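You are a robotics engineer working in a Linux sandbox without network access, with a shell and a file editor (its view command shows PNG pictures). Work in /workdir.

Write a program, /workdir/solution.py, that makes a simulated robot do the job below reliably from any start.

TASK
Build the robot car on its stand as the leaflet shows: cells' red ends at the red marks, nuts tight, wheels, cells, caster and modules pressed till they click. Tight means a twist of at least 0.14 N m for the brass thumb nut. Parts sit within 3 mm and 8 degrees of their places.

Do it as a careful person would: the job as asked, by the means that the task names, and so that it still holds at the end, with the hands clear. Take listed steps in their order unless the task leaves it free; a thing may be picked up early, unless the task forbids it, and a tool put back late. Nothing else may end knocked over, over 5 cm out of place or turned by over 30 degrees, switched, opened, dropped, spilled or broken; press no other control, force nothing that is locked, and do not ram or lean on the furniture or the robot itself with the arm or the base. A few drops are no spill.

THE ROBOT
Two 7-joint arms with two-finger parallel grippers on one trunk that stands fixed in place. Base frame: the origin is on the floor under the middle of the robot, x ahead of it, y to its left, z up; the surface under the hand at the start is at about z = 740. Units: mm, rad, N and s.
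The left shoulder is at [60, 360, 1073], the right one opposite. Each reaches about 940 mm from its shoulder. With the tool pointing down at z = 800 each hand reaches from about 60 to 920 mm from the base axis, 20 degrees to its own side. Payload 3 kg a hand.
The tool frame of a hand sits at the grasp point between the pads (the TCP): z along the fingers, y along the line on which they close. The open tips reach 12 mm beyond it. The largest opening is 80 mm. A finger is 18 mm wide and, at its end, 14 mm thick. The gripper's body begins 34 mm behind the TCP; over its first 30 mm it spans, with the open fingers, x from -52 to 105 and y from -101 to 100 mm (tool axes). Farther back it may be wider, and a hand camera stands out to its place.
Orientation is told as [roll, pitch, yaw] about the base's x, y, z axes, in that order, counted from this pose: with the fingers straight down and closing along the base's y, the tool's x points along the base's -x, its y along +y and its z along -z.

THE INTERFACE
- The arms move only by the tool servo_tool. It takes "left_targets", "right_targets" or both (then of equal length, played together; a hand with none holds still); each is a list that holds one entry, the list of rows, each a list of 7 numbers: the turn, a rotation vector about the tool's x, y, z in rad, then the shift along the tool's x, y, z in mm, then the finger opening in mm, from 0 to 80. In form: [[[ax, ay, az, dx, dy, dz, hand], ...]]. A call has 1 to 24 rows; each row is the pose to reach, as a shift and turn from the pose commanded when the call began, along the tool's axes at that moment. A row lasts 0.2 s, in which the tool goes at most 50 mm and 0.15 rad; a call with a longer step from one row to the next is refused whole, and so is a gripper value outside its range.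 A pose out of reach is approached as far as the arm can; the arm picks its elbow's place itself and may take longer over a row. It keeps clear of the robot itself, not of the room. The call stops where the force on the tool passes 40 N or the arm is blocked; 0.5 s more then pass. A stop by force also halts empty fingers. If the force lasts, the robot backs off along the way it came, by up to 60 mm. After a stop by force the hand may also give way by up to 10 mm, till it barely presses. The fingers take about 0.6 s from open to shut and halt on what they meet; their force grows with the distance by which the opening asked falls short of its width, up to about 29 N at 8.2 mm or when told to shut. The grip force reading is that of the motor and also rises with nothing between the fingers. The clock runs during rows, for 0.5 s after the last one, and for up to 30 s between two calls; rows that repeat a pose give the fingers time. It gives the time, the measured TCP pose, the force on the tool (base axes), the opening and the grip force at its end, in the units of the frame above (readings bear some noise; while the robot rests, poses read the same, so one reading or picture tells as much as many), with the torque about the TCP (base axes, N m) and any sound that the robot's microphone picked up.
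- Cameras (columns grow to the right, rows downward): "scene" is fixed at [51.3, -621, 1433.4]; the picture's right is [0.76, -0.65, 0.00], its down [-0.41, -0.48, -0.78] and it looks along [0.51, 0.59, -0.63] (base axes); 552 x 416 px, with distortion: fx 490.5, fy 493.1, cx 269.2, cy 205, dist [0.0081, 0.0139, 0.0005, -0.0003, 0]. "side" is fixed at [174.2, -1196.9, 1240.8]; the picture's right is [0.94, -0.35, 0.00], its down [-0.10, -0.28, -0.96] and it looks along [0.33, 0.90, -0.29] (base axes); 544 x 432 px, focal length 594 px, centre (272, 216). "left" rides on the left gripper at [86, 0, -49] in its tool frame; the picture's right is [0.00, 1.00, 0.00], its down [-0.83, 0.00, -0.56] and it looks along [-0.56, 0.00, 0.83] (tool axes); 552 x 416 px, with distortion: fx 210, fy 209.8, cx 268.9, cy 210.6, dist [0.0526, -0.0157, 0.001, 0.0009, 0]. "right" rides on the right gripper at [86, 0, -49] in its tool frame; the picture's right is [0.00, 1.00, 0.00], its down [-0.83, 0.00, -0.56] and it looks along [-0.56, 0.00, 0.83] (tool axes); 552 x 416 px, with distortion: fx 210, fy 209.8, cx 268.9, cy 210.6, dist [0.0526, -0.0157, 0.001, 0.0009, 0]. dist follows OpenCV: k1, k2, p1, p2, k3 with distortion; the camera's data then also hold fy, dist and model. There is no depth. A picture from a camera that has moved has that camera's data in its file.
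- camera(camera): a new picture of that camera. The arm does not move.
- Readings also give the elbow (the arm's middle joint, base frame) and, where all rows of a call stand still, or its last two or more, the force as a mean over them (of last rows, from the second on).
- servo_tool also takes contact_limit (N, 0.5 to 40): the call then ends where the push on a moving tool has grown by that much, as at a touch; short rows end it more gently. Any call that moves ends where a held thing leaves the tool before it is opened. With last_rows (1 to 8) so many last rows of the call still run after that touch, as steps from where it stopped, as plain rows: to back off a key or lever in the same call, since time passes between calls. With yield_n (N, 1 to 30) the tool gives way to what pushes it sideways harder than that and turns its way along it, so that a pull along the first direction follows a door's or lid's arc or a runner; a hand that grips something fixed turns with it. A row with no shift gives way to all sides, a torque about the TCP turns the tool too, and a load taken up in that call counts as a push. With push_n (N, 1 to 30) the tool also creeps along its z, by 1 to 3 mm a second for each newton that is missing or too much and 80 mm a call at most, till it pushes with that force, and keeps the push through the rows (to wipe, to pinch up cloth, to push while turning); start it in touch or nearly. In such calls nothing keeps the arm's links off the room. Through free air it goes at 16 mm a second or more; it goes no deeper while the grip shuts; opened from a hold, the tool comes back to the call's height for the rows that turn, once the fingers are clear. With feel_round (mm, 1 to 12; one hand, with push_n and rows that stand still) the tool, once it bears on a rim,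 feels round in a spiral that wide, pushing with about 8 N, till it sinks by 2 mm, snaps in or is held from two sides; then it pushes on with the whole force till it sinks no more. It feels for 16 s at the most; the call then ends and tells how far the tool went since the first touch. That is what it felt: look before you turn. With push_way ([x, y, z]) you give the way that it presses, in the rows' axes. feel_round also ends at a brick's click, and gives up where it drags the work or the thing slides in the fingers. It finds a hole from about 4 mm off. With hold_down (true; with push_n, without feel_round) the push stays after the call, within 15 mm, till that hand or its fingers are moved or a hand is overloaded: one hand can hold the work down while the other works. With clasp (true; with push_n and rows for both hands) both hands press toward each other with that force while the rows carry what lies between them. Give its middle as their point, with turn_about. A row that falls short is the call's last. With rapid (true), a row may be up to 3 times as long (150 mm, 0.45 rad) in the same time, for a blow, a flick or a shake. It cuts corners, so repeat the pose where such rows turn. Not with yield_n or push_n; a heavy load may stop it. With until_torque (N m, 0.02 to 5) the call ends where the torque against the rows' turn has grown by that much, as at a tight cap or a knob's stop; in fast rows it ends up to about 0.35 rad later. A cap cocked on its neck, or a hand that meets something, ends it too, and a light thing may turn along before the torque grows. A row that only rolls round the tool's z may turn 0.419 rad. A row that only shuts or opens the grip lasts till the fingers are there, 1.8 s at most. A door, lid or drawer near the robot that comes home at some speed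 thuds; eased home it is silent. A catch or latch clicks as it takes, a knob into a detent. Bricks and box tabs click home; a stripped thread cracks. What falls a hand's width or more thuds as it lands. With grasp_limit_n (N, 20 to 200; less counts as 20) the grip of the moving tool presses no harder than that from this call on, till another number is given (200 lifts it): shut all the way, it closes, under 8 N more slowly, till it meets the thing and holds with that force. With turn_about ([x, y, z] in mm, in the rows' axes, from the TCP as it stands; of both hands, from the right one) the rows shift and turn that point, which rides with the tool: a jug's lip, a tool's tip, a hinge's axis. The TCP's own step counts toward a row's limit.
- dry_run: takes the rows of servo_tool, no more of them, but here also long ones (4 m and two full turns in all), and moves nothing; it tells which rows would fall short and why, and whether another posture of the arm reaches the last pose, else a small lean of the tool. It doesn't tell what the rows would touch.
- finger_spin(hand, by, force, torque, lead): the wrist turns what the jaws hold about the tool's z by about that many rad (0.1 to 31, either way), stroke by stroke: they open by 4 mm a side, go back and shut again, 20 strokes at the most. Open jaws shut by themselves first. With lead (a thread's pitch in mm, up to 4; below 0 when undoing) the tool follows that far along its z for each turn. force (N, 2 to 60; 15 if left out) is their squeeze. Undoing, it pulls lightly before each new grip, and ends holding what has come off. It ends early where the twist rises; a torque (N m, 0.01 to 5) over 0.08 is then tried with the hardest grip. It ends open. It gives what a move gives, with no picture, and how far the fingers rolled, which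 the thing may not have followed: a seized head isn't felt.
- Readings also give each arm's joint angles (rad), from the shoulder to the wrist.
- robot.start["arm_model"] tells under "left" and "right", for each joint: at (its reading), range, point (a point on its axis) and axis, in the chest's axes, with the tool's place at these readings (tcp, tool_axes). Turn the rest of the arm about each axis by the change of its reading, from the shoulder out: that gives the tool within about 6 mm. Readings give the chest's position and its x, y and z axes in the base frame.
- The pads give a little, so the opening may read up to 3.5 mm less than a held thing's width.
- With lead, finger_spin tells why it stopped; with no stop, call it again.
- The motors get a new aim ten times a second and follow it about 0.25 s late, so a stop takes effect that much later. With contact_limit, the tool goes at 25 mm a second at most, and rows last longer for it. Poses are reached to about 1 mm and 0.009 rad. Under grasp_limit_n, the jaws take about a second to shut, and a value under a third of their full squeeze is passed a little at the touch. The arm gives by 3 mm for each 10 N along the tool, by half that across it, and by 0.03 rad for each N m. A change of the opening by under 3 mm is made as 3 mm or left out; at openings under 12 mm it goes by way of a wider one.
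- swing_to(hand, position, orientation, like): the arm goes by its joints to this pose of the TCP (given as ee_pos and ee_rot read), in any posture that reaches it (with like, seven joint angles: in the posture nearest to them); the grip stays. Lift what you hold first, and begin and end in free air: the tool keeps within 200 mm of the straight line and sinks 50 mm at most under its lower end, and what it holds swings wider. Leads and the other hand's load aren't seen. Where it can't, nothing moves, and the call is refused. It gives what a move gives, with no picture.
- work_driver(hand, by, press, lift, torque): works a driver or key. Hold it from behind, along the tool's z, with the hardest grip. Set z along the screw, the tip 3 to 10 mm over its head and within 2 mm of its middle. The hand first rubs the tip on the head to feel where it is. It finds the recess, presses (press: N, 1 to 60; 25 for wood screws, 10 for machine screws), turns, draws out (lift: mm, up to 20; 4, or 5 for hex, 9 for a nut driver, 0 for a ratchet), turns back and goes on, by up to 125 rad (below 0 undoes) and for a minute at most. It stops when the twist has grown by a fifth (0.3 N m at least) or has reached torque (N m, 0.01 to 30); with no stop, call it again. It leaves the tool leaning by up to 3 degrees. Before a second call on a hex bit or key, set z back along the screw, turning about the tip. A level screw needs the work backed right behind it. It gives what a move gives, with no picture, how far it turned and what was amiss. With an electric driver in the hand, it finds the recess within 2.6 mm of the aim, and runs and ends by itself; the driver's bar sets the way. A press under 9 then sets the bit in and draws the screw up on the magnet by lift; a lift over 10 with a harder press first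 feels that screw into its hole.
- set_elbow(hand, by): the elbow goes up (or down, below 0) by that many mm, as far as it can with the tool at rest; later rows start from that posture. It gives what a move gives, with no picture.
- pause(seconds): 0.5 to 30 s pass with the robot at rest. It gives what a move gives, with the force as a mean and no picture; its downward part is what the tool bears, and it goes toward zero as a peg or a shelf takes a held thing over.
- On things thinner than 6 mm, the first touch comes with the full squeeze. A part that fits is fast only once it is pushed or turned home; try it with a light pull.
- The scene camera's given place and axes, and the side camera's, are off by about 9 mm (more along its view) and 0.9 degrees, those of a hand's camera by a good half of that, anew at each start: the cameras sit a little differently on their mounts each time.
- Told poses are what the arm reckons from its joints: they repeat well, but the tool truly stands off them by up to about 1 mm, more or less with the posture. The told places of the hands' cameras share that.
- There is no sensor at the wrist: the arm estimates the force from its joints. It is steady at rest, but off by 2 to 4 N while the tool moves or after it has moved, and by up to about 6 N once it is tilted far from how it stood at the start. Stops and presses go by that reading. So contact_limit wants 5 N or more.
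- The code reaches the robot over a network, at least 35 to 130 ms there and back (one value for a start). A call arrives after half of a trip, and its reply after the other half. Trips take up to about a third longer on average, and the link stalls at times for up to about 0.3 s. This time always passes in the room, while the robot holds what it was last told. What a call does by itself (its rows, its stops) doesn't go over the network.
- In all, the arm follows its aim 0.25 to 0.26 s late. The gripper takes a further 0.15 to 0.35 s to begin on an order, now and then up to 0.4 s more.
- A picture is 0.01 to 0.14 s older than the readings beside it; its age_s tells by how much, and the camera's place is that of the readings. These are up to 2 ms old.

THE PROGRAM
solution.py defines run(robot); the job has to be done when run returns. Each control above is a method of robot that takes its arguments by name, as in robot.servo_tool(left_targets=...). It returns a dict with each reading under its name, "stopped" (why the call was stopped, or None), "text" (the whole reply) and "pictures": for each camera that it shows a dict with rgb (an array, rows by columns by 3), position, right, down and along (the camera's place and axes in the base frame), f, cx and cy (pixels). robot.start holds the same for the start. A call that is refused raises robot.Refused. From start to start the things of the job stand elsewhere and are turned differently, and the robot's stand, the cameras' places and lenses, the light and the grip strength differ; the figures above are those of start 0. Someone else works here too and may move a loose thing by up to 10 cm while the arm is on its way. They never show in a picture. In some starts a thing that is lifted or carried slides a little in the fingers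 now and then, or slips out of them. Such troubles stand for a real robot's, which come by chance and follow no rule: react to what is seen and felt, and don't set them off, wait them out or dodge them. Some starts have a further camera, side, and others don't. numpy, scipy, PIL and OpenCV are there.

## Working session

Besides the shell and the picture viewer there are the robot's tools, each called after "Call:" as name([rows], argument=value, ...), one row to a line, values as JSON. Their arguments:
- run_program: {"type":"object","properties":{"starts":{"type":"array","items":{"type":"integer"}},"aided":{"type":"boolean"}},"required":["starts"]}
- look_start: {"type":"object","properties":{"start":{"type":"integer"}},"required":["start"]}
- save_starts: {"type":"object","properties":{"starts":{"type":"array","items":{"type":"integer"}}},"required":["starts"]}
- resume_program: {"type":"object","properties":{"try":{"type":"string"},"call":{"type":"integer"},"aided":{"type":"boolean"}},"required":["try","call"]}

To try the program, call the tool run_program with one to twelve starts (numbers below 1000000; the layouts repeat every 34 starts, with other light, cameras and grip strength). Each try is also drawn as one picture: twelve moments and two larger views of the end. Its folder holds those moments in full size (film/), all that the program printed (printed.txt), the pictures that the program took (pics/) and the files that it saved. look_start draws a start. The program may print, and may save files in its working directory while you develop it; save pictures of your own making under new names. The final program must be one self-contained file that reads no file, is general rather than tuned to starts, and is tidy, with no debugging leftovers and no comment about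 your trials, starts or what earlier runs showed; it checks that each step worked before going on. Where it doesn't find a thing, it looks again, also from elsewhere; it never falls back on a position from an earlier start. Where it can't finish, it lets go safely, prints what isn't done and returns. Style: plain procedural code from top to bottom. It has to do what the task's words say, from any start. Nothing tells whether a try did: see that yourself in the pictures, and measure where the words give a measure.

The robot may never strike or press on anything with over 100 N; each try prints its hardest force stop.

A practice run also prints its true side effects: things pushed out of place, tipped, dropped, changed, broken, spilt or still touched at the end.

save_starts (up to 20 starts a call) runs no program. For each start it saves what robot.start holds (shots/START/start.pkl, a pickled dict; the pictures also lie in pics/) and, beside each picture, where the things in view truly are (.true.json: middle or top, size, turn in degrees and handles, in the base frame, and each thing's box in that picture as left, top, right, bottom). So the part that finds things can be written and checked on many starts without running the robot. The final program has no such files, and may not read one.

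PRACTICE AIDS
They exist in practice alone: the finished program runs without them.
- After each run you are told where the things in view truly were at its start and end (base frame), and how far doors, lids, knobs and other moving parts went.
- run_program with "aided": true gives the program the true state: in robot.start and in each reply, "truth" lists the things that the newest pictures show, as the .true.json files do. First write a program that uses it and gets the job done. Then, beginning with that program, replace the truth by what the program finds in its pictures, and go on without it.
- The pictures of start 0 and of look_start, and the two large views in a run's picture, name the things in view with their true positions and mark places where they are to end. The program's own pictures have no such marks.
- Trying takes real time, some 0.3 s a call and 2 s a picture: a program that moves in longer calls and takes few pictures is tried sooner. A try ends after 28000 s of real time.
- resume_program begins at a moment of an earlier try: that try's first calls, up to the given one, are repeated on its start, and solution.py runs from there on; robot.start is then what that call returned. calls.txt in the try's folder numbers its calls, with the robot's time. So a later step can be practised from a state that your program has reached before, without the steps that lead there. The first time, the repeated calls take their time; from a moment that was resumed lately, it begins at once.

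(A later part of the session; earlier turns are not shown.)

View /workdir/runs/030_start84/film.png

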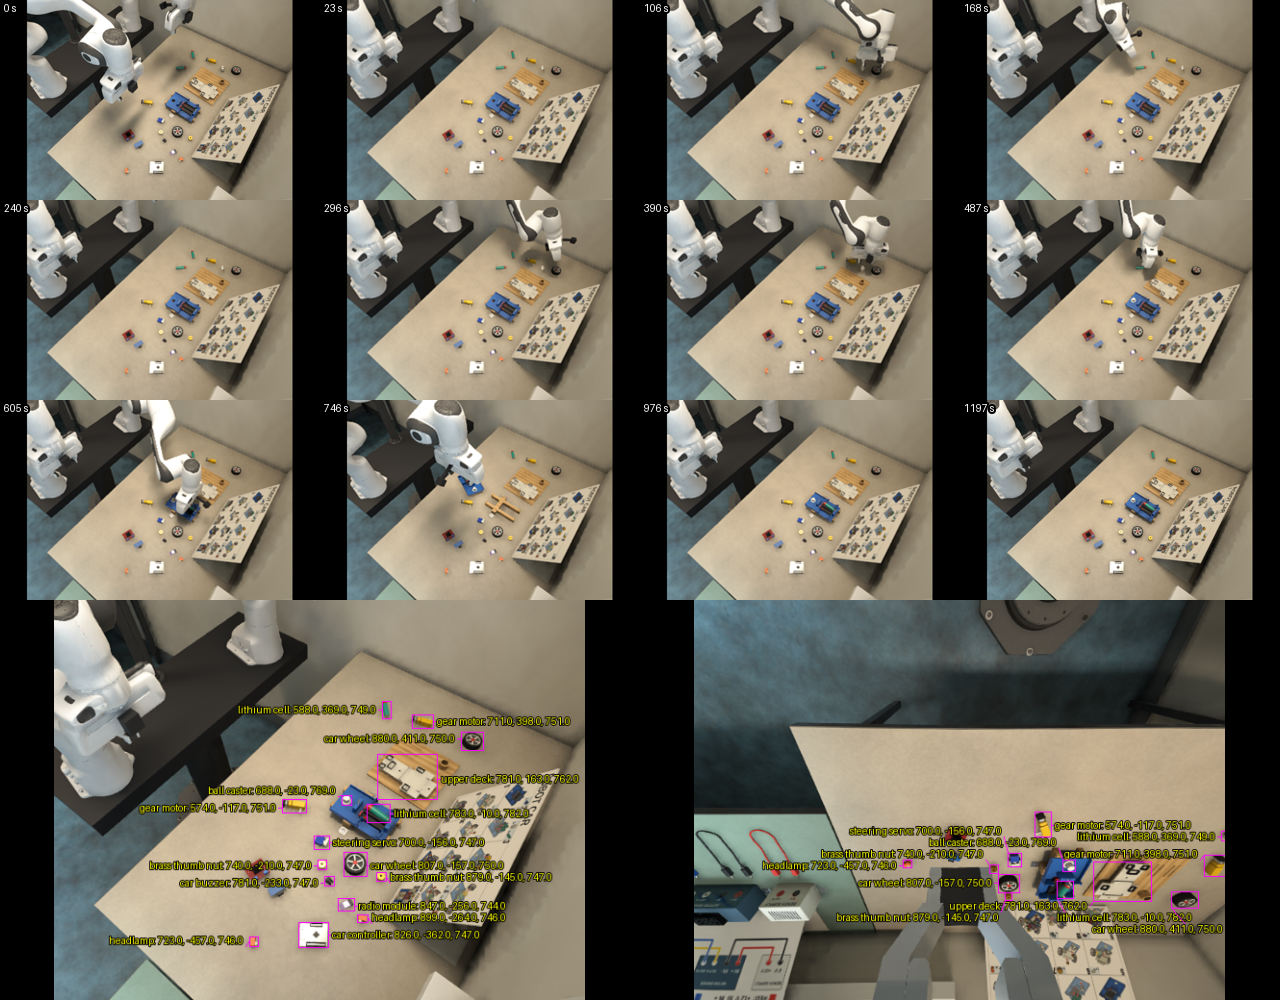

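```bash
cd /workdir; export OMP_NUM_THREADS=1 OPENBLAS_NUM_THREADS=1; cd dev; python sv.py 030_start84 29 30 31:2 32:01 -z 3 -m 16; cd ..; grep -n '"cell"' src/b_models.py src/b_steps.py src/f_plan.py; sed -n 1,29p src/b_steps.py; grep -n "chassis" -A14 src/b_models.py | sed -n 1,40p
```

```text
src/b_models.py:80:    "cell": [placed(ALONG_X, body) for body in (rod(9, -22.4, 31.1, TEAL), rod(9, -31, -22.4, RED), rod(8.5, -31.8, 32.2, SILVER),
src/b_models.py:113:    "cell": (TEAL, [(LEVEL, 360, 0)]),
src/b_models.py:123:ROUND = {"caster": Z, "cell": X, "wheel": Z, "nut": Z}
src/b_models.py:124:ASKEW = ("cell", "caster")
src/b_steps.py:12:        step("left cell", "cell", "chassis", shift(7.4, 12.5, 9.4), 9, 5.5),
src/b_steps.py:13:        step("right cell", "cell", "chassis", shift(7.4, -12.5, 9.4), 9, 10.0, rolls=(10, 15, 20)),
src/f_plan.py:10:    "cell": (Y, 17.8, 0, [(0, -3), (-11, -3), (11, -3), (-20, -3), (20, -3)], UPRIGHT),
src/f_plan.py:26:    "cell": [((0, 0, 0), Y, 17.8), ((-22, 0, 0), Y, 17.8), ((22, 0, 0), Y, 17.8), ((0, 0, 0), X, 64.6)],
src/f_plan.py:86:    return [pose for pose in poses if kind != "cell" or pose[2, 2] > 0]
src/f_plan.py:150:    signs = (1,) if step["kind"] in ROUND and step["kind"] != "cell" else (1, -1)


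# ---------------------------------------------------------------- the leaflet

def leaflet_steps():
    """Each part with what it goes onto, its seat there, the way and depth it goes in, and how far short of home the hand lets go."""
    def step(name, kind, host, seat, depth, short=0.0, way=-Z, **more):
        return dict(more, name=name, kind=kind, host=host, seat=seat, depth=depth, short=short, way=way)

    return [
        step("caster", "caster", "chassis", shift(-86.9), 15, 1.0),
        step("left cell", "cell", "chassis", shift(7.4, 12.5, 9.4), 9, 5.5),
        step("right cell", "cell", "chassis", shift(7.4, -12.5, 9.4), 9, 10.0, rolls=(10, 15, 20)),
        step("left motor", "motor", "chassis", shift(12.25, 39.25, 11.2), 18, 4.0),
        step("right motor", "motor", "chassis", shift(12.25, -39.25, 11.2) @ spin(X, 180), 18, 4.0),
        step("left wheel", "wheel", "left motor", shift(21, 15) @ ALONG_Y, 9, way=-Y, rolls=(0, 8, -8, 16, -16)),
        step("right wheel", "wheel", "right motor", shift(21, 15) @ ALONG_Y, 9, way=Y, rolls=(0, 8, -8, 16, -16)),
        step("deck", "deck", "chassis", shift(z=POST), 17.4),
        step("front nut", "nut", "deck", shift(-50, 0, DECK), 13.8),
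        step("rear nut", "nut", "deck", shift(50, 0, DECK), 13.8),
        step("servo", "servo", "deck", shift(-78.7, 0, DECK), 5.4),
        step("controller", "controller", "deck", shift(-0.4, 0, DECK), 4),
        step("radio", "radio", "deck", shift(-3.3, 39.9, DECK), 5.4),
        step("buzzer", "buzzer", "deck", shift(-3.3, -39.9, DECK), 5.4),
        step("left lamp", "lamp", "deck", shift(-100.2, 19.8, DECK), 5.4),
        step("right lamp", "lamp", "deck", shift(-100.2, -19.8, DECK), 5.4),
        step("driver", "driver", "controller", shift(-6, 0, 6), 8.3),
        step("sonar", "sonar", "servo", shift(z=29), 4.9),
    ]
5:# The car's origin lies on the chassis plate, midway between its studs. Colours are told against the table's.
6-
7-BLACK, WHITE, SILVER, WOOD = (0.22, 0.24, 0.27), (1.1, 1.18, 1.28), (0.95, 1.02, 1.1), (1.0, 0.78, 0.52)
8-RED, ORANGE, YELLOW, BRASS = (0.95, 0.27, 0.29), (1.3, 0.68, 0.39), (1.15, 0.98, 0.3), (0.9, 0.73, 0.24)
9-GREEN, TEAL, PURPLE = (0.22, 0.48, 0.35), (0.27, 0.85, 0.86), (0.58, 0.4, 0.85)
10-NAVY, BLUE, GREY, CREAM = (0.3, 0.47, 1.15), (0.28, 0.54, 0.98), (0.6, 0.6, 0.6), (1.25, 1.28, 1.19)
11-ALONG_X, ALONG_Y = spin(Y, 90), spin(X, -90)
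12-PLATE, POST, DECK, PITCH, THREAD = 26.6, 22.9, 3.6, 0.8, 5.0
13-
14-
15:def chassis_model():
16-    model = [box((-107.7, 60.5), (-51.7, 51.7), (-2.4, 0), BLUE), placed(shift(-86.9), rod(9.7, -1, 0.03, BLACK, 24)),
17-             box((-29, 41.3), (-25.1, 25.1), (0, 0.3), BLACK), box((-29, 41.3), (-2.3, 2.3), (0, 9.75), BLACK)]
18-    model += socket(6.15, 0, 32.2, 22.2, 3, 0, 9.8, BLACK, 0.8)
19-    for s in (1, -1):
20-        model += [box((50 * s - 5.25, 50 * s + 5.25), (-19.7, 19.7), (0, POST), BLUE),
21-                  placed(shift(50 * s), lathe([(2.3, POST), (2.3, 38.8), (1.5, 40.3)], SILVER, 12, True)),
22-                  box((-107.7, -22.3), (51.7 * s, 49.6 * s), (0, 9.1), BLUE), box((29, 37), (51.7 * s, 49.15 * s), (0, 8.4), BLUE),
23-                  box((-21.8, -9.8), (11.2 * s, 13.8 * s), (0, 0.4), RED), box((-17.1, -14.5), (6.5 * s, 18.5 * s), (0, 0.41), RED),
24-                  box((-33.25, -29.1), (4.5 * s, 20.5 * s), (0, 9.65), RED)]
25-        for end, d in ((-22.3, 1), (46.7, -1)):
26-            legs = (end + 0.05 * d, end + 8.6 * d)
27-            model += [box((end, end + 2.55 * d), (26.85 * s, 51.7 * s), (0, 18.1), BLUE, cuts=[((d, 0, 1), 1.3)]),
28-                      box(legs, (26.85 * s, 29.4 * s), (0, 18.1), BLUE, cuts=[((0, s, 1), 1.3)]),
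29-                      box(legs, (51.7 * s, 49.15 * s), (0, 18.1), BLUE, cuts=[((0, -s, 1), 1.3)])]
--
70:    "chassis": chassis_model(),
71-    "deck": deck_model(),
72-    "board": board_model(),
73-    "leaflet": [hull([(x, y, z) for x, z in ((0, 0), (150, 260), (170, 0)) for y in (-212, 212)], WHITE)],
74-    "motor": [rounded((-4.3, 31.7), (-9.35, 9.35), (-11, 11), 2.3, YELLOW), rounded((-16.1, -3.5), (-8.9, 8.9), (-10.5, 10.5), 4.4, YELLOW),
75-              rounded((-26.8, -16.6), (-8, 8), (-10, 10), 3.7, SILVER), rounded((-31.7, -27.7), (-9.3, 9.3), (-11, 11), 1.6, BLACK),
76-              placed(shift(21) @ ALONG_Y, lathe([(2.55, 9), (2.55, 22), (1.55, 23.5)], WHITE, 12, True))],
77-    "wheel": [rod(28.85, 0, 19.2, BLACK, 30), rod(21.7, 18, 19.3, WHITE, 30), rod(19.9, 18, 19.35, GREY, 30), rod(5.7, 18, 19.6, RED)],
78-    "caster": [rod(13.9, 0, 2.9, WHITE, 24), lathe([(8.95, 2.9), (8.95, 15.6), (8, 16.6)], WHITE),
79-               lathe([(7.4, -12.5), (9.35, -10.5), (9.35, 0)], WHITE), placed(shift(z=-12), ball(6.7, SILVER))],
80-    "cell": [placed(ALONG_X, body) for body in (rod(9, -22.4, 31.1, TEAL), rod(9, -31, -22.4, RED), rod(8.5, -31.8, 32.2, SILVER),
81-                                                rod(3.3, -32.8, -31.8, SILVER, 12))],
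82-    "nut": [rod(10.65, 3.8, 14, BRASS), rod(6.55, 0, 3.8, BRASS), rod(2.75, 13, 14.05, BLACK, 12)],
83-    "servo": [box((-6, 6), (-11.45, 11.45), (0, 22.7), NAVY, 0.4), box((-5.9, 5.9), (-15.5, 15.5), (16, 17.9), NAVY),
```

View /workdir/v/s.png

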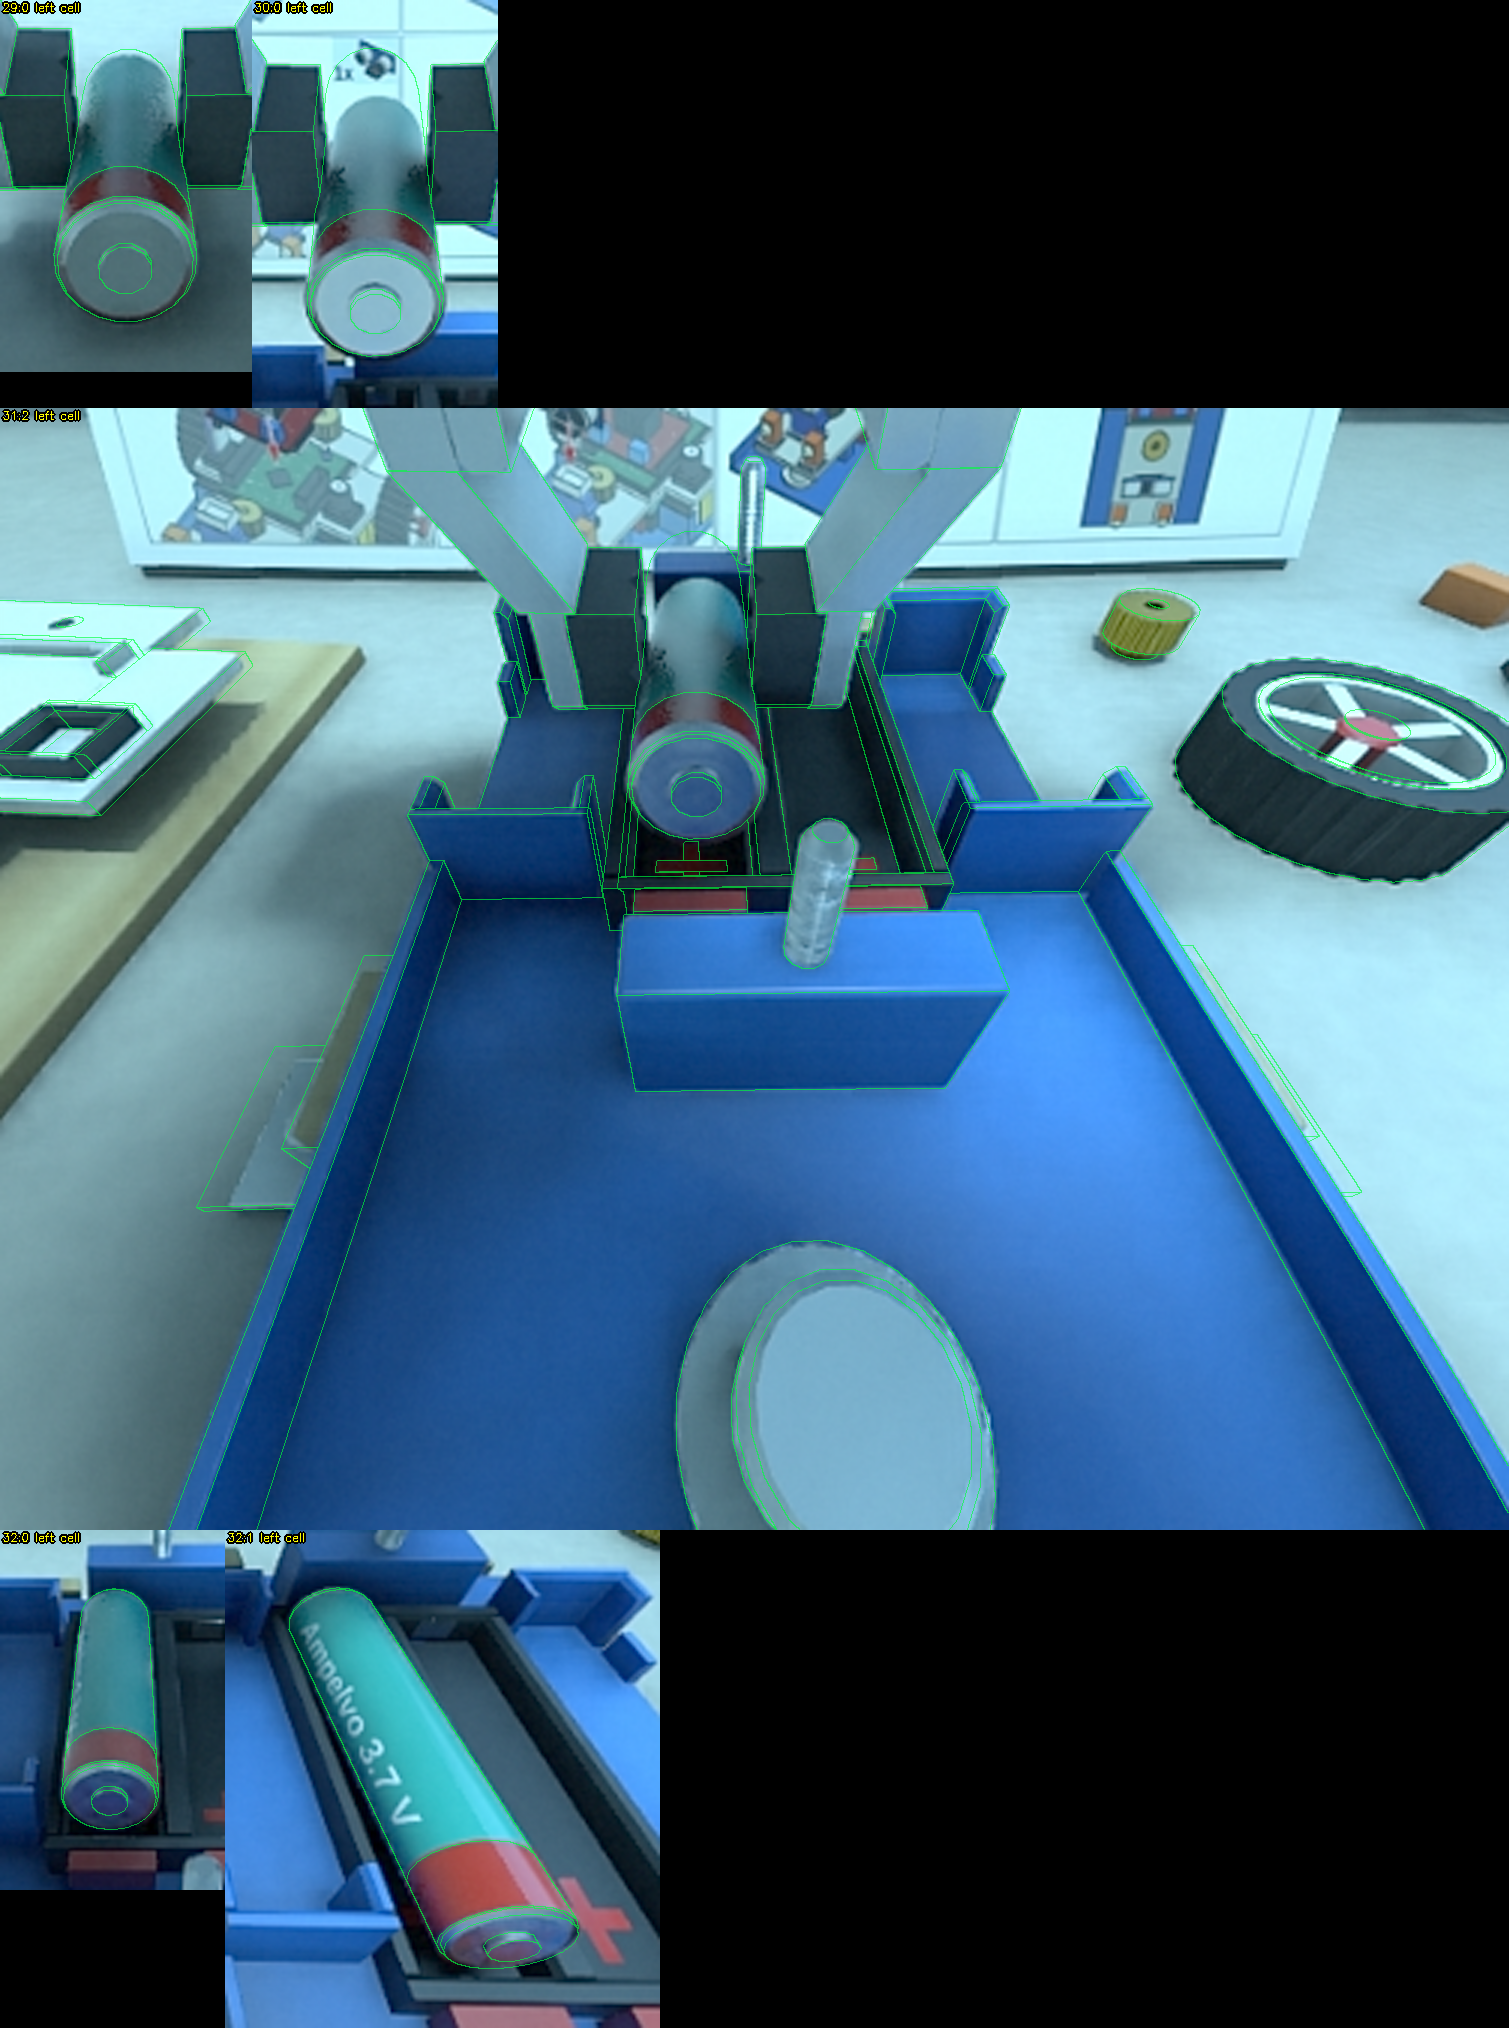

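```bash
cd /workdir; sed -n 95,194p src/c_render.py; grep -n "def plan_press" -B2 -A28 src/f_plan.py; sed -n 1,32p src/f_plan.py
```

```text
    """The drawing with each face in the colours that the picture has there."""
    label = drawing["label"]
    count = len(drawing["owners"])
    top, bottom = label.max(0).astype(np.float32), label.min(0).astype(np.float32)
    kernel = np.ones((3, 3), np.uint8)
    weight = np.where(cv2.dilate(top, kernel) == cv2.erode(bottom, kernel), 1, np.where(top == bottom, 0.15, 0.02))
    weighted = np.dstack([seen * weight[..., None], weight]).astype(np.float32)
    sums = np.stack([np.bincount(label.ravel(), np.tile(weighted[..., k].ravel(), len(label)), count) for k in range(4)], 1)
    sums /= len(label)
    kinds = np.unique(np.c_[drawing["owners"], drawing["colours"]], axis=0, return_inverse=True)[1].ravel()
    pooled = np.stack([np.bincount(kinds, sums[:, k]) for k in range(4)], 1)[kinds]
    pooled += 0.5 * np.c_[drawing["colours"] * np.median(seen, (0, 1)), np.ones(count)]
    means = (sums[:, :3] + 1.5 * pooled[:, :3] / pooled[:, 3:]) / (sums[:, 3:] + 1.5)
    painted = np.zeros_like(seen)
    shares = np.bincount(label.ravel(), minlength=count)
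    large = shares > 60 * len(label)
    for plane in label:
        painted += np.where(large[:, None], 0, means).astype(np.float32)[plane] / len(label)
    for face in np.flatnonzero(large):
        cover = (label == face).mean(0, dtype=np.float32)
        x, y, w, h = cv2.boundingRect((cover > 0).astype(np.uint8))
        cover = cover[y:y + h, x:x + w, None]
        span = 2 * int(1.3 * sigma) + 1
        local = cv2.blur(cv2.blur(weighted[y:y + h, x:x + w] * cover, (span, span)), (span, span))
        painted[y:y + h, x:x + w] += cover * (local[..., :3] + 0.01 * means[face]) / (local[..., 3:] + 0.01)
    return painted


def slopes_of(image):
    return [cv2.Sobel(image, -1, dx, 1 - dx, scale=0.125) for dx in (1, 0)]


def edge_terms(view, items, sigma, ground):
    """Compares the first item with the picture along its edges; the other items may hide it.

    Edges near the ground count little, for they run in shadow.
    Gives the normal equations of a small move in the camera's axes and of the model's growth along its own,
    and the sums of agreeing and of all edges.
    """
    lens = view["lens"]
    window = window_of(lens, carry(items[0][1], corners_of(items[0][0])), 6 + 4 * sigma)
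    if min(window[2:] - window[:2]) < 8:
        return np.zeros((9, 9)), np.zeros(9), 0.0, 0.0
    seen = crop(view["rgb"], window)
    drawing = draw(lens, items, window, 4 if sigma < 1.5 else 1)
    painted = blur(paint(seen, drawing, 3 + 2 * sigma), 0.75)
    seen_band, model_band = (blur(image, sigma) - blur(image, 2 * sigma + 1) for image in (seen, painted))
    slopes, seen_slopes = slopes_of(model_band), slopes_of(seen_band)
    model_power, seen_power, common = (blur((a[0] * b[0] + a[1] * b[1]) @ np.ones(3, np.float32), 1.5 + sigma)
                                       for a, b in ((slopes, slopes), (seen_slopes, seen_slopes), (slopes, seen_slopes)))
    floor = (1.6 / sigma) ** 2
    agreement = common / np.sqrt((model_power + 0.1 * floor) * (seen_power + 0.1 * floor))
    weight = np.clip(0.4 + 0.6 * agreement, 0.15, 1) ** 2 / (0.5 * (model_power + seen_power) + floor)

    kernel = np.ones((2 * int(1.5 + sigma) + 1,) * 2, np.uint8)
    faces, near = drawing["label"][0], drawing["near"][0]
    own = cv2.dilate(np.where(drawing["owners"][faces] == 0, near, 0), kernel)
    edges = cv2.morphologyEx(faces.astype(np.float32), cv2.MORPH_GRADIENT, kernel) > 0
    at = np.nonzero(edges & crop(view["open"], window) & (own > 0) & (own >= cv2.dilate(near, kernel)))
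    x, y, w = drawing["rays"][0, 0][at], drawing["rays"][1, 0][at], own[at]
    flow_x = lens["matrix"][0, 0] * np.stack([w, 0 * w, -x * w, -x * y, 1 + x * x, -y], 1)
    flow_y = lens["matrix"][1, 1] * np.stack([0 * w, w, -y * w, -1 - y * y, x * y, x], 1)
    rows = -(slopes[0][at][:, :, None] * flow_x[:, None] + slopes[1][at][:, :, None] * flow_y[:, None])
    model, pose = items[0]
    points = np.stack([x / w, y / w, 1 / w], 1)
    outward = (carry(inverse(pose), points) - middle_of(model)) * 2 / np.ptp(corners_of(model), axis=0)
    rows = np.concatenate([rows, rows[..., :3] @ pose[:3, :3] * outward[:, None]], 2)
    lit = 0.1 + 0.9 * ramp(carry(view["camera"], points)[:, 2] - ground, 1, 3)
    scaled = (rows * (weight[at] * lit)[:, None, None]).reshape(-1, 9)
    shown = lit * model_power[at] / (model_power[at] + floor)
    return (scaled.T @ rows.reshape(-1, 9), scaled.T @ (seen_band - model_band)[at].ravel(),
            float((shown * agreement[at]).sum()), float(shown.sum()))


def items_in(view, model, pose, others):
    to_camera = inverse(view["camera"])
    return [(m, to_camera @ p) for m, p in [(model, pose), *others]] + view["hand"]


def fit(model, pose, views, slack, sigmas, others=(), axes=np.eye(3), prior=None, ground=-np.inf):
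    """Moves a model till its edges lie on the pictures'. Gives its pose and how well they agree (0 to 1).

    slack tells how far it is likely to be off the prior pose: along the axes in mm, then about them in degrees.
    """
    prior = pose if prior is None else prior
    middle = middle_of(model)
    firmness = 1 / np.r_[slack[:3], np.radians(slack[3:]), [0.25] * 3] ** 2
    for sigma in sigmas:
        pivot = frame(carry(pose, middle), axes)
        off = np.r_[(pivot[:3, 3] - carry(prior, middle)) @ axes, turn_of(pose @ inverse(prior)) @ axes, 0, 0, 0]
        matrix, vector, agreeing, shown = np.diag(firmness), -firmness * off, 0.0, 0.0
        for view in views:
            terms = edge_terms(view, items_in(view, model, pose, others), sigma, ground)
            change = block_diag(adjoint(inverse(view["camera"]) @ pivot), np.eye(3))
            matrix += 0.1 * change.T @ terms[0] @ change
            vector += 0.13 * change.T @ terms[1]
            agreeing, shown = agreeing + terms[2], shown + terms[3]
        step = np.linalg.solve(matrix, vector)
        pose = pivot @ frame(step[:3], step[3:6]) @ inverse(pivot) @ pose
    return pose, agreeing / (shown + 10)
350-
351-
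352:def plan_press(world, thing, step):
353-    """The best way to set the shut fingertips on the middle of a part that lies in its seat."""
354-    way, points = step["way"], carry(seat_of(step), SKINS[thing["kind"]])
355-    middle = carry(seat_of(step), middle_of(MODELS[thing["kind"]]))
356-    near = points[np.linalg.norm(np.cross(points - middle, way), axis=1) < 9.5]
357-    spot = middle + way * ((near - middle) @ way).min()
358-    tools = []
359-    for closing, lean in itertools.product((X, Y, -X, -Y), (0, 8, -8, 16, -16, 24, -24, 50, -50, 60, -60)):
360-        tool = hand_pose(np.zeros(3), closing, Z, lean)
361-        tip = carry(tool, (0, 0, 12.3))
362-        if tool[:3, 2] @ way > 0.7:
363-            tools.append(frame(spot - tip - way * ((carry(tool, tip_corners(0)) - tip) @ way).max()) @ tool)
364-    costs = np.array([0.2 * np.degrees(np.arccos(min(1, tool[:3, 2] @ way))) + 2 * abs(tool[0, 1]) for tool in tools])
365-    return either_hand(world, tools, 0, cloud_without(world, thing), costs, -20 * way)
366-
367-
368-def way_out(world, thing):
369-    """The shortest level shift that takes a part on the table out from under the car."""
370-    points, car = cloud_of([thing])[1::2], car_cloud(world)
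371-    if points[:, 2].min() > TABLE + 3:
372-        return 0 * Z
373-    above = cKDTree(car[car[:, 2] > TABLE + 8, :2])
374-    shifts = [far * spin(Z, turn)[:3, 0] for far in (0, 4, 8, 13, 20, 30) for turn in range(0, 360, 90)]
375-    return next((move for move in shifts if above.query(points[:, :2] + move[:2], distance_upper_bound=4)[0].min() > 3.5), 0 * Z)
376-
377-
378-def in_the_way(world, step):
379-    """The loose things that lie where a part has to pass on its way into its seat."""
380-    seats = [frame(-step["way"] * back) @ seat_of(step) for back in (0, step["depth"] + 5)]


# ---------------------------------------------------------------- choosing grips

# The grips in which a part is fitted: the line the pads close on, the part's width there, the height of the point between them,
# the places to choose from (along the part's x, and how low the fingertips go), and groups of leans of the tool.
UPRIGHT = [(0, 7, -7, 14, -14, 21, -21)]
GRIPS = {
    "caster": (X, 17.9, 11, [(0, 5.8)], [(0, 12, -12, 22, -22), (40, 36, 44), (-57, -53, -61)]),
    "cell": (Y, 17.8, 0, [(0, -3), (-11, -3), (11, -3), (-20, -3), (20, -3)], UPRIGHT),
    "motor": (Y, 19, 0, [(6, 4.5), (14, 4.5), (22, 4.5)], UPRIGHT),
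    "wheel": (X, 57.7, 11, [(0, 1.8)], [(33, 30, 27), (90, 80, 70), (-90, -80, -70)]),
    "deck": (Y, 58, 0, [(-30, -3), (-30, 1.5), (-52, -3), (-78, -3), (-97, 0)], UPRIGHT),
    "nut": (X, 21.3, 10, [(0, 7.5)], UPRIGHT),
    "servo": (Y, 31, 25, [(0, 13.5)], UPRIGHT),
    "controller": (Y, 52.6, 10, [(-6, 7.2)], UPRIGHT),
    "radio": (X, 18, 20, [(0, 10)], UPRIGHT),
    "buzzer": (X, 13.6, 14, [(0, 8.5)], UPRIGHT),
    "lamp": (Y, 11.9, 15, [(0, 8.5)], UPRIGHT),
    "driver": (Y, 21.7, 20, [(2.2, 12)], UPRIGHT),
    "sonar": (Y, 44.9, 20, [(2, 14)], UPRIGHT),
}
# Where it can be held to fetch it or turn it over: point, closing line, width.
HOLDS = {
    "caster": [((0, 0, 13), X, 17.9), ((0, 0, 1.5), X, 27.8), ((0, 0, -10), X, 18.7), ((0, 0, -1), Z, 35.3)],
    "cell": [((0, 0, 0), Y, 17.8), ((-22, 0, 0), Y, 17.8), ((22, 0, 0), Y, 17.8), ((0, 0, 0), X, 64.6)],
    "motor": [((8, 0, 0), Y, 19), ((8, 0, 0), Z, 22), ((0, 0, 0), X, 63.8), ((-14, 0, 0), Y, 17.8)],
    "wheel": [((0, 0, 10), X, 57.7), ((0, 22, 9.6), Z, 19.6)],
    "deck": [((-30, 0, 4), Y, 58), ((-70, 0, 4), Y, 58), ((49, 0, 4), Y, 58)],
    "nut": [((0, 0, 10), X, 21.3), ((0, 0, 7), Z, 14)],
    "servo": [((0, 0, 17), Y, 31), ((0, 0, 14), X, 12), ((0, 0, 17), Z, 33.9)],
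    "controller": [((-6, 0, 10), Y, 52.6), ((0, 0, 6), X, 66.6)],
```

```bash
cd /workdir; cat dev/dbg.py; cat mk.sh; grep -h -c "rub" runs/02[6-9]*/log.txt runs/030*/log.txt | tr '\n' ' '; grep -l "rub" runs/*/log.txt
```

```text
# ================================================================ DEV ONLY
import pickle, time, json, os, glob, traceback
np.set_printoptions(precision=1, suppress=True, linewidth=200)
class D: calls = 0; n = 0; t = 0; name = 'start'; cpu0 = time.process_time(); real0 = time.time(); file = None; k = 0
def fmt(a):
    if isinstance(a, np.ndarray) and a.shape == (4, 4): return '[' + ' '.join(f'{v:.1f}' for v in a[:3, 3]) + ' | ' + ' '.join(f'{v:.1f}' for v in np.degrees(turn_of(a))) + ']'
    if isinstance(a, np.ndarray): return '(' + ' '.join(f'{v:.1f}' for v in a.ravel()) + ')'
    if isinstance(a, float): return f'{a:.2f}'
    return str(a)
def log(*a):
    if D.file is None: D.file = open('log.txt', 'a')
    D.file.write(f'{D.calls} ' + ' '.join(fmt(x) for x in a) + '\n'); D.file.flush()
def rel(kind, a, b): m = middle_of(MODELS[kind]); return frame(carry(a, m) - carry(b, m), (a @ inverse(b))[:3, :3])
def lean_of(T): return np.degrees(np.arccos(np.clip(-T[2, 2], -1, 1))) * np.sign(-T[2, 0])
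def log_plan(step, p):
    end = p['goal'] if 'goal' in p else step['host']['pose'] @ p['seat']
    log('PLAN', 'sweep' if 'sweep' in p else 'set' if 'goal' in p else 'fit', p['arm']['side'], 'ASKEW' * p['askew'], f"lean {lean_of(p['pose'] @ p['grip']):.0f}>{lean_of(end @ p['grip']):.0f} w {p['width']} cost {p['cost']:.0f}", p['pose'][:3, 3], end[:3, 3])
def slim(v): return {'rgb': v['rgb'].astype(np.uint8), 'camera': v['camera'], 'lens': (v['lens']['matrix'], v['lens']['dist']), 'opening': v.get('opening'), 'hand': [(next((k for k, m in MODELS.items() if m is h[0]), None), h[1]) for h in v['hand']]}
def kind_of(m): return next(k for k, x in MODELS.items() if x is m)
def show(views, thing, others):
    D.n += 1; log('show', D.n)
    pickle.dump({'views': [slim(v) for v in views], 'items': [(thing['kind'], thing['pose'])] + [(kind_of(m), p) for m, p in others], 'name': D.name}, open(f'show{D.n:03d}.pk', 'wb'))
def show_load(views, arm):
    show([dict(v, camera=arm['mount'], hand=v['hand'][:1]) for v in views], {'kind': arm['load']['kind'], 'pose': arm['load']['in hand']}, [])
_view_of = view_of
def view_of(picture, tool, mount, opening): return dict(_view_of(picture, tool, mount, opening), opening=opening)
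_take_stock = take_stock
def take_stock(world, views):
    D.n += 1; pickle.dump({'views': [slim(v) for v in views], 'items': [], 'name': 'stock'}, open(f'show{D.n:03d}.pk', 'wb'))
    _take_stock(world, views); log('stock', D.n, 'lost:', [t['kind'] for t in world['things'] if t['state'] == 'lost'])
class Stop(BaseException): pass
def checkpoint(world, step):
    D.name = step['name']; D.k += 1
    log(f'=== {D.name} t={D.t:.0f} cpu={time.process_time() - D.cpu0:.0f} real={time.time() - D.real0:.0f}')
    [t.pop('seen before', None) for t in world['things']]; pickle.dump(({k: v for k, v in world.items() if k != 'robot'}, D.t, D.calls), open(f'world_{D.calls:04d}.pk', 'wb'))
    if CONFIG.get('until') == D.name: raise Stop()
class Spy:
    def __init__(s, robot): s.robot = robot; s.start = robot.start; s.Refused = robot.Refused
    def __getattr__(s, name):
        def call(**kw):
            t0 = time.time()
            if t0 - D.real0 > CONFIG.get('real', 3900): log('REAL TIME CUT'); raise Stop()
            try: r = getattr(s.robot, name)(**kw)
            except s.Refused as e: log('REFUSED', name, str(e)[:300]); D.calls += CONFIG.get('count_refused', 0); raise
            D.calls += 1; D.t = r.get('t', D.t)
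            with open('texts.txt', 'a') as f: f.write(f"{D.calls} {name} real={time.time() - t0:.1f} pics={list(r.get('pictures', {}))} { {k: v for k, v in kw.items() if 'targets' not in k and k not in ('like', 'position', 'orientation')} } {r.get('text')!r}\n")
            if r.get('stopped') and 'contact_limit' not in kw: log('STOPPED', name, r['stopped'])
            for line in (r.get('text') or '').split('\n'):
                if any(w in line.lower() for w in ('sound', 'click', 'thud', 'heard', 'microphone')): log('SOUND', line[:200])
            return r
        return call
CONFIG = json.load(open('/workdir/dev/config.json'))
_prepare, _run, _steps, _do_step, _survey, _stand_clear, _line_up, _locate_host = prepare, run, leaflet_steps, do_step, survey, stand_clear, line_up, locate_host
def leaflet_steps(): return [s for s in _steps() if s['name'] not in CONFIG.get('skip', [])]
def survey(world, higher):
    _survey(world, higher); checkpoint(world, {'name': 'prepare'})
def prepare(world):
    robot = world['robot']
    if robot.start['t'] < 0.5: return _prepare(world)
    best = None
    for folder in CONFIG['resume']:
        for f in glob.glob(f'/workdir/runs/{folder}/world_*.pk'):
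            w, t, calls = pickle.load(open(f, 'rb'))
            e = abs(t - robot.start['t']) + sum(np.abs(a['joints'] - robot.start[h + '_joint angles']).sum() * 100 for h, a in w['arms'].items())
            if best is None or e < best[0]: best = (e, w, calls, f)
    log('resumed', best[3], best[0]); world.update(best[1]); D.calls = best[2]; D.t = robot.start['t']; note(world, robot.start)
    world.setdefault('nudges', 0); world.setdefault('seated', [pickle.load(open(f, 'rb'))[0]['car']['pose'] for f in sorted(glob.glob(f"/workdir/runs/021_start{CONFIG['resume'][0][9:]}/world_*.pk"))[:6]])
    for t in world['things']:
        for k, v in {'sure': t['kind'] != 'lamp', 'spots': [], 'tries': 0, 'vain hunts': 0, 'setbacks': 0, 'clicks': np.inf, 'tight': False}.items(): t.setdefault(k, v)
    if not world['done']: _prepare(world)
def do_step(world, step):
    if step['name'] in world['done']: return world['done'][step['name']]
    checkpoint(world, step); thing = _do_step(world, step); log('DONE', step['name']); return thing
def stand_clear(world):
    checkpoint(world, {'name': 'end'})
    if 'car' in world and CONFIG.get('final_look', 1) and not any(a['load'] for a in world['arms'].values()):
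        try:
            views = [v for way in (X, -Y) for v in look_at(world, world['car']['pose'][:3, 3] + (-24, 0, 30), 190, lambda d: 12 * (1 - d @ way))[:1]]
            show(views, world['car'], neighbours(world, world['car']))
        except Setback: pass
    _stand_clear(world)
DROPPED = set()
def line_up(world, thing, step, plan, views):
    goal = _line_up(world, thing, step, plan, views)
    if D.name in CONFIG.get('drop', []) and D.name not in DROPPED:
        DROPPED.add(D.name); arm = plan['arm']; r = np.random.default_rng(int(D.t * 10)); off = r.uniform((-25, -25, 25), (25, 25, 50)) * (r.uniform() < .7 or (0.02, 0.02, 0))
        if step['way'][2] == 0: off[1] = -abs(off[1]) * step['way'][1]
        log('DROP', off); lift(world, arm, off[2]); glide(world, arm, shift(*off[:2]) @ arm['tool']); t = arm['load']; pose = arm['tool'] @ t['in hand']; arm['load'] = None
        set_fingers(world, arm, plan['width'] + 8); lift(world, arm, 40); set_fingers(world, arm, 0)
        t.update(pose=pose, state='lost', sure=False); raise Surprise('dropped on purpose')
    return goal
def run(robot):
    try: _run(Spy(robot))
    except Stop: pass
    except Exception: log(traceback.format_exc()); print(traceback.format_exc()[-700:])
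    log(f'END t={D.t:.0f} cpu={time.process_time() - D.cpu0:.0f} real={time.time() - D.real0:.0f}')
#!/bin/bash
cd /workdir; cat src/*.py dev/dbg.py > solution.py; [ -n "$1" ] && echo "$1" > dev/config.json; python -m py_compile solution.py && cat dev/config.json
0 0 0 0 0 0 0 0 0 0 0 0 0 0 0 0 0 0 0 0 0 0 0 0 0 0 3 0 0 0 0 0 0 0 0 0 0 3 0 0 18 0 0 0 0 0 0 0 runs/028_start74/log.txt
runs/030_start81/log.txt
runs/030_start84/log.txt
```

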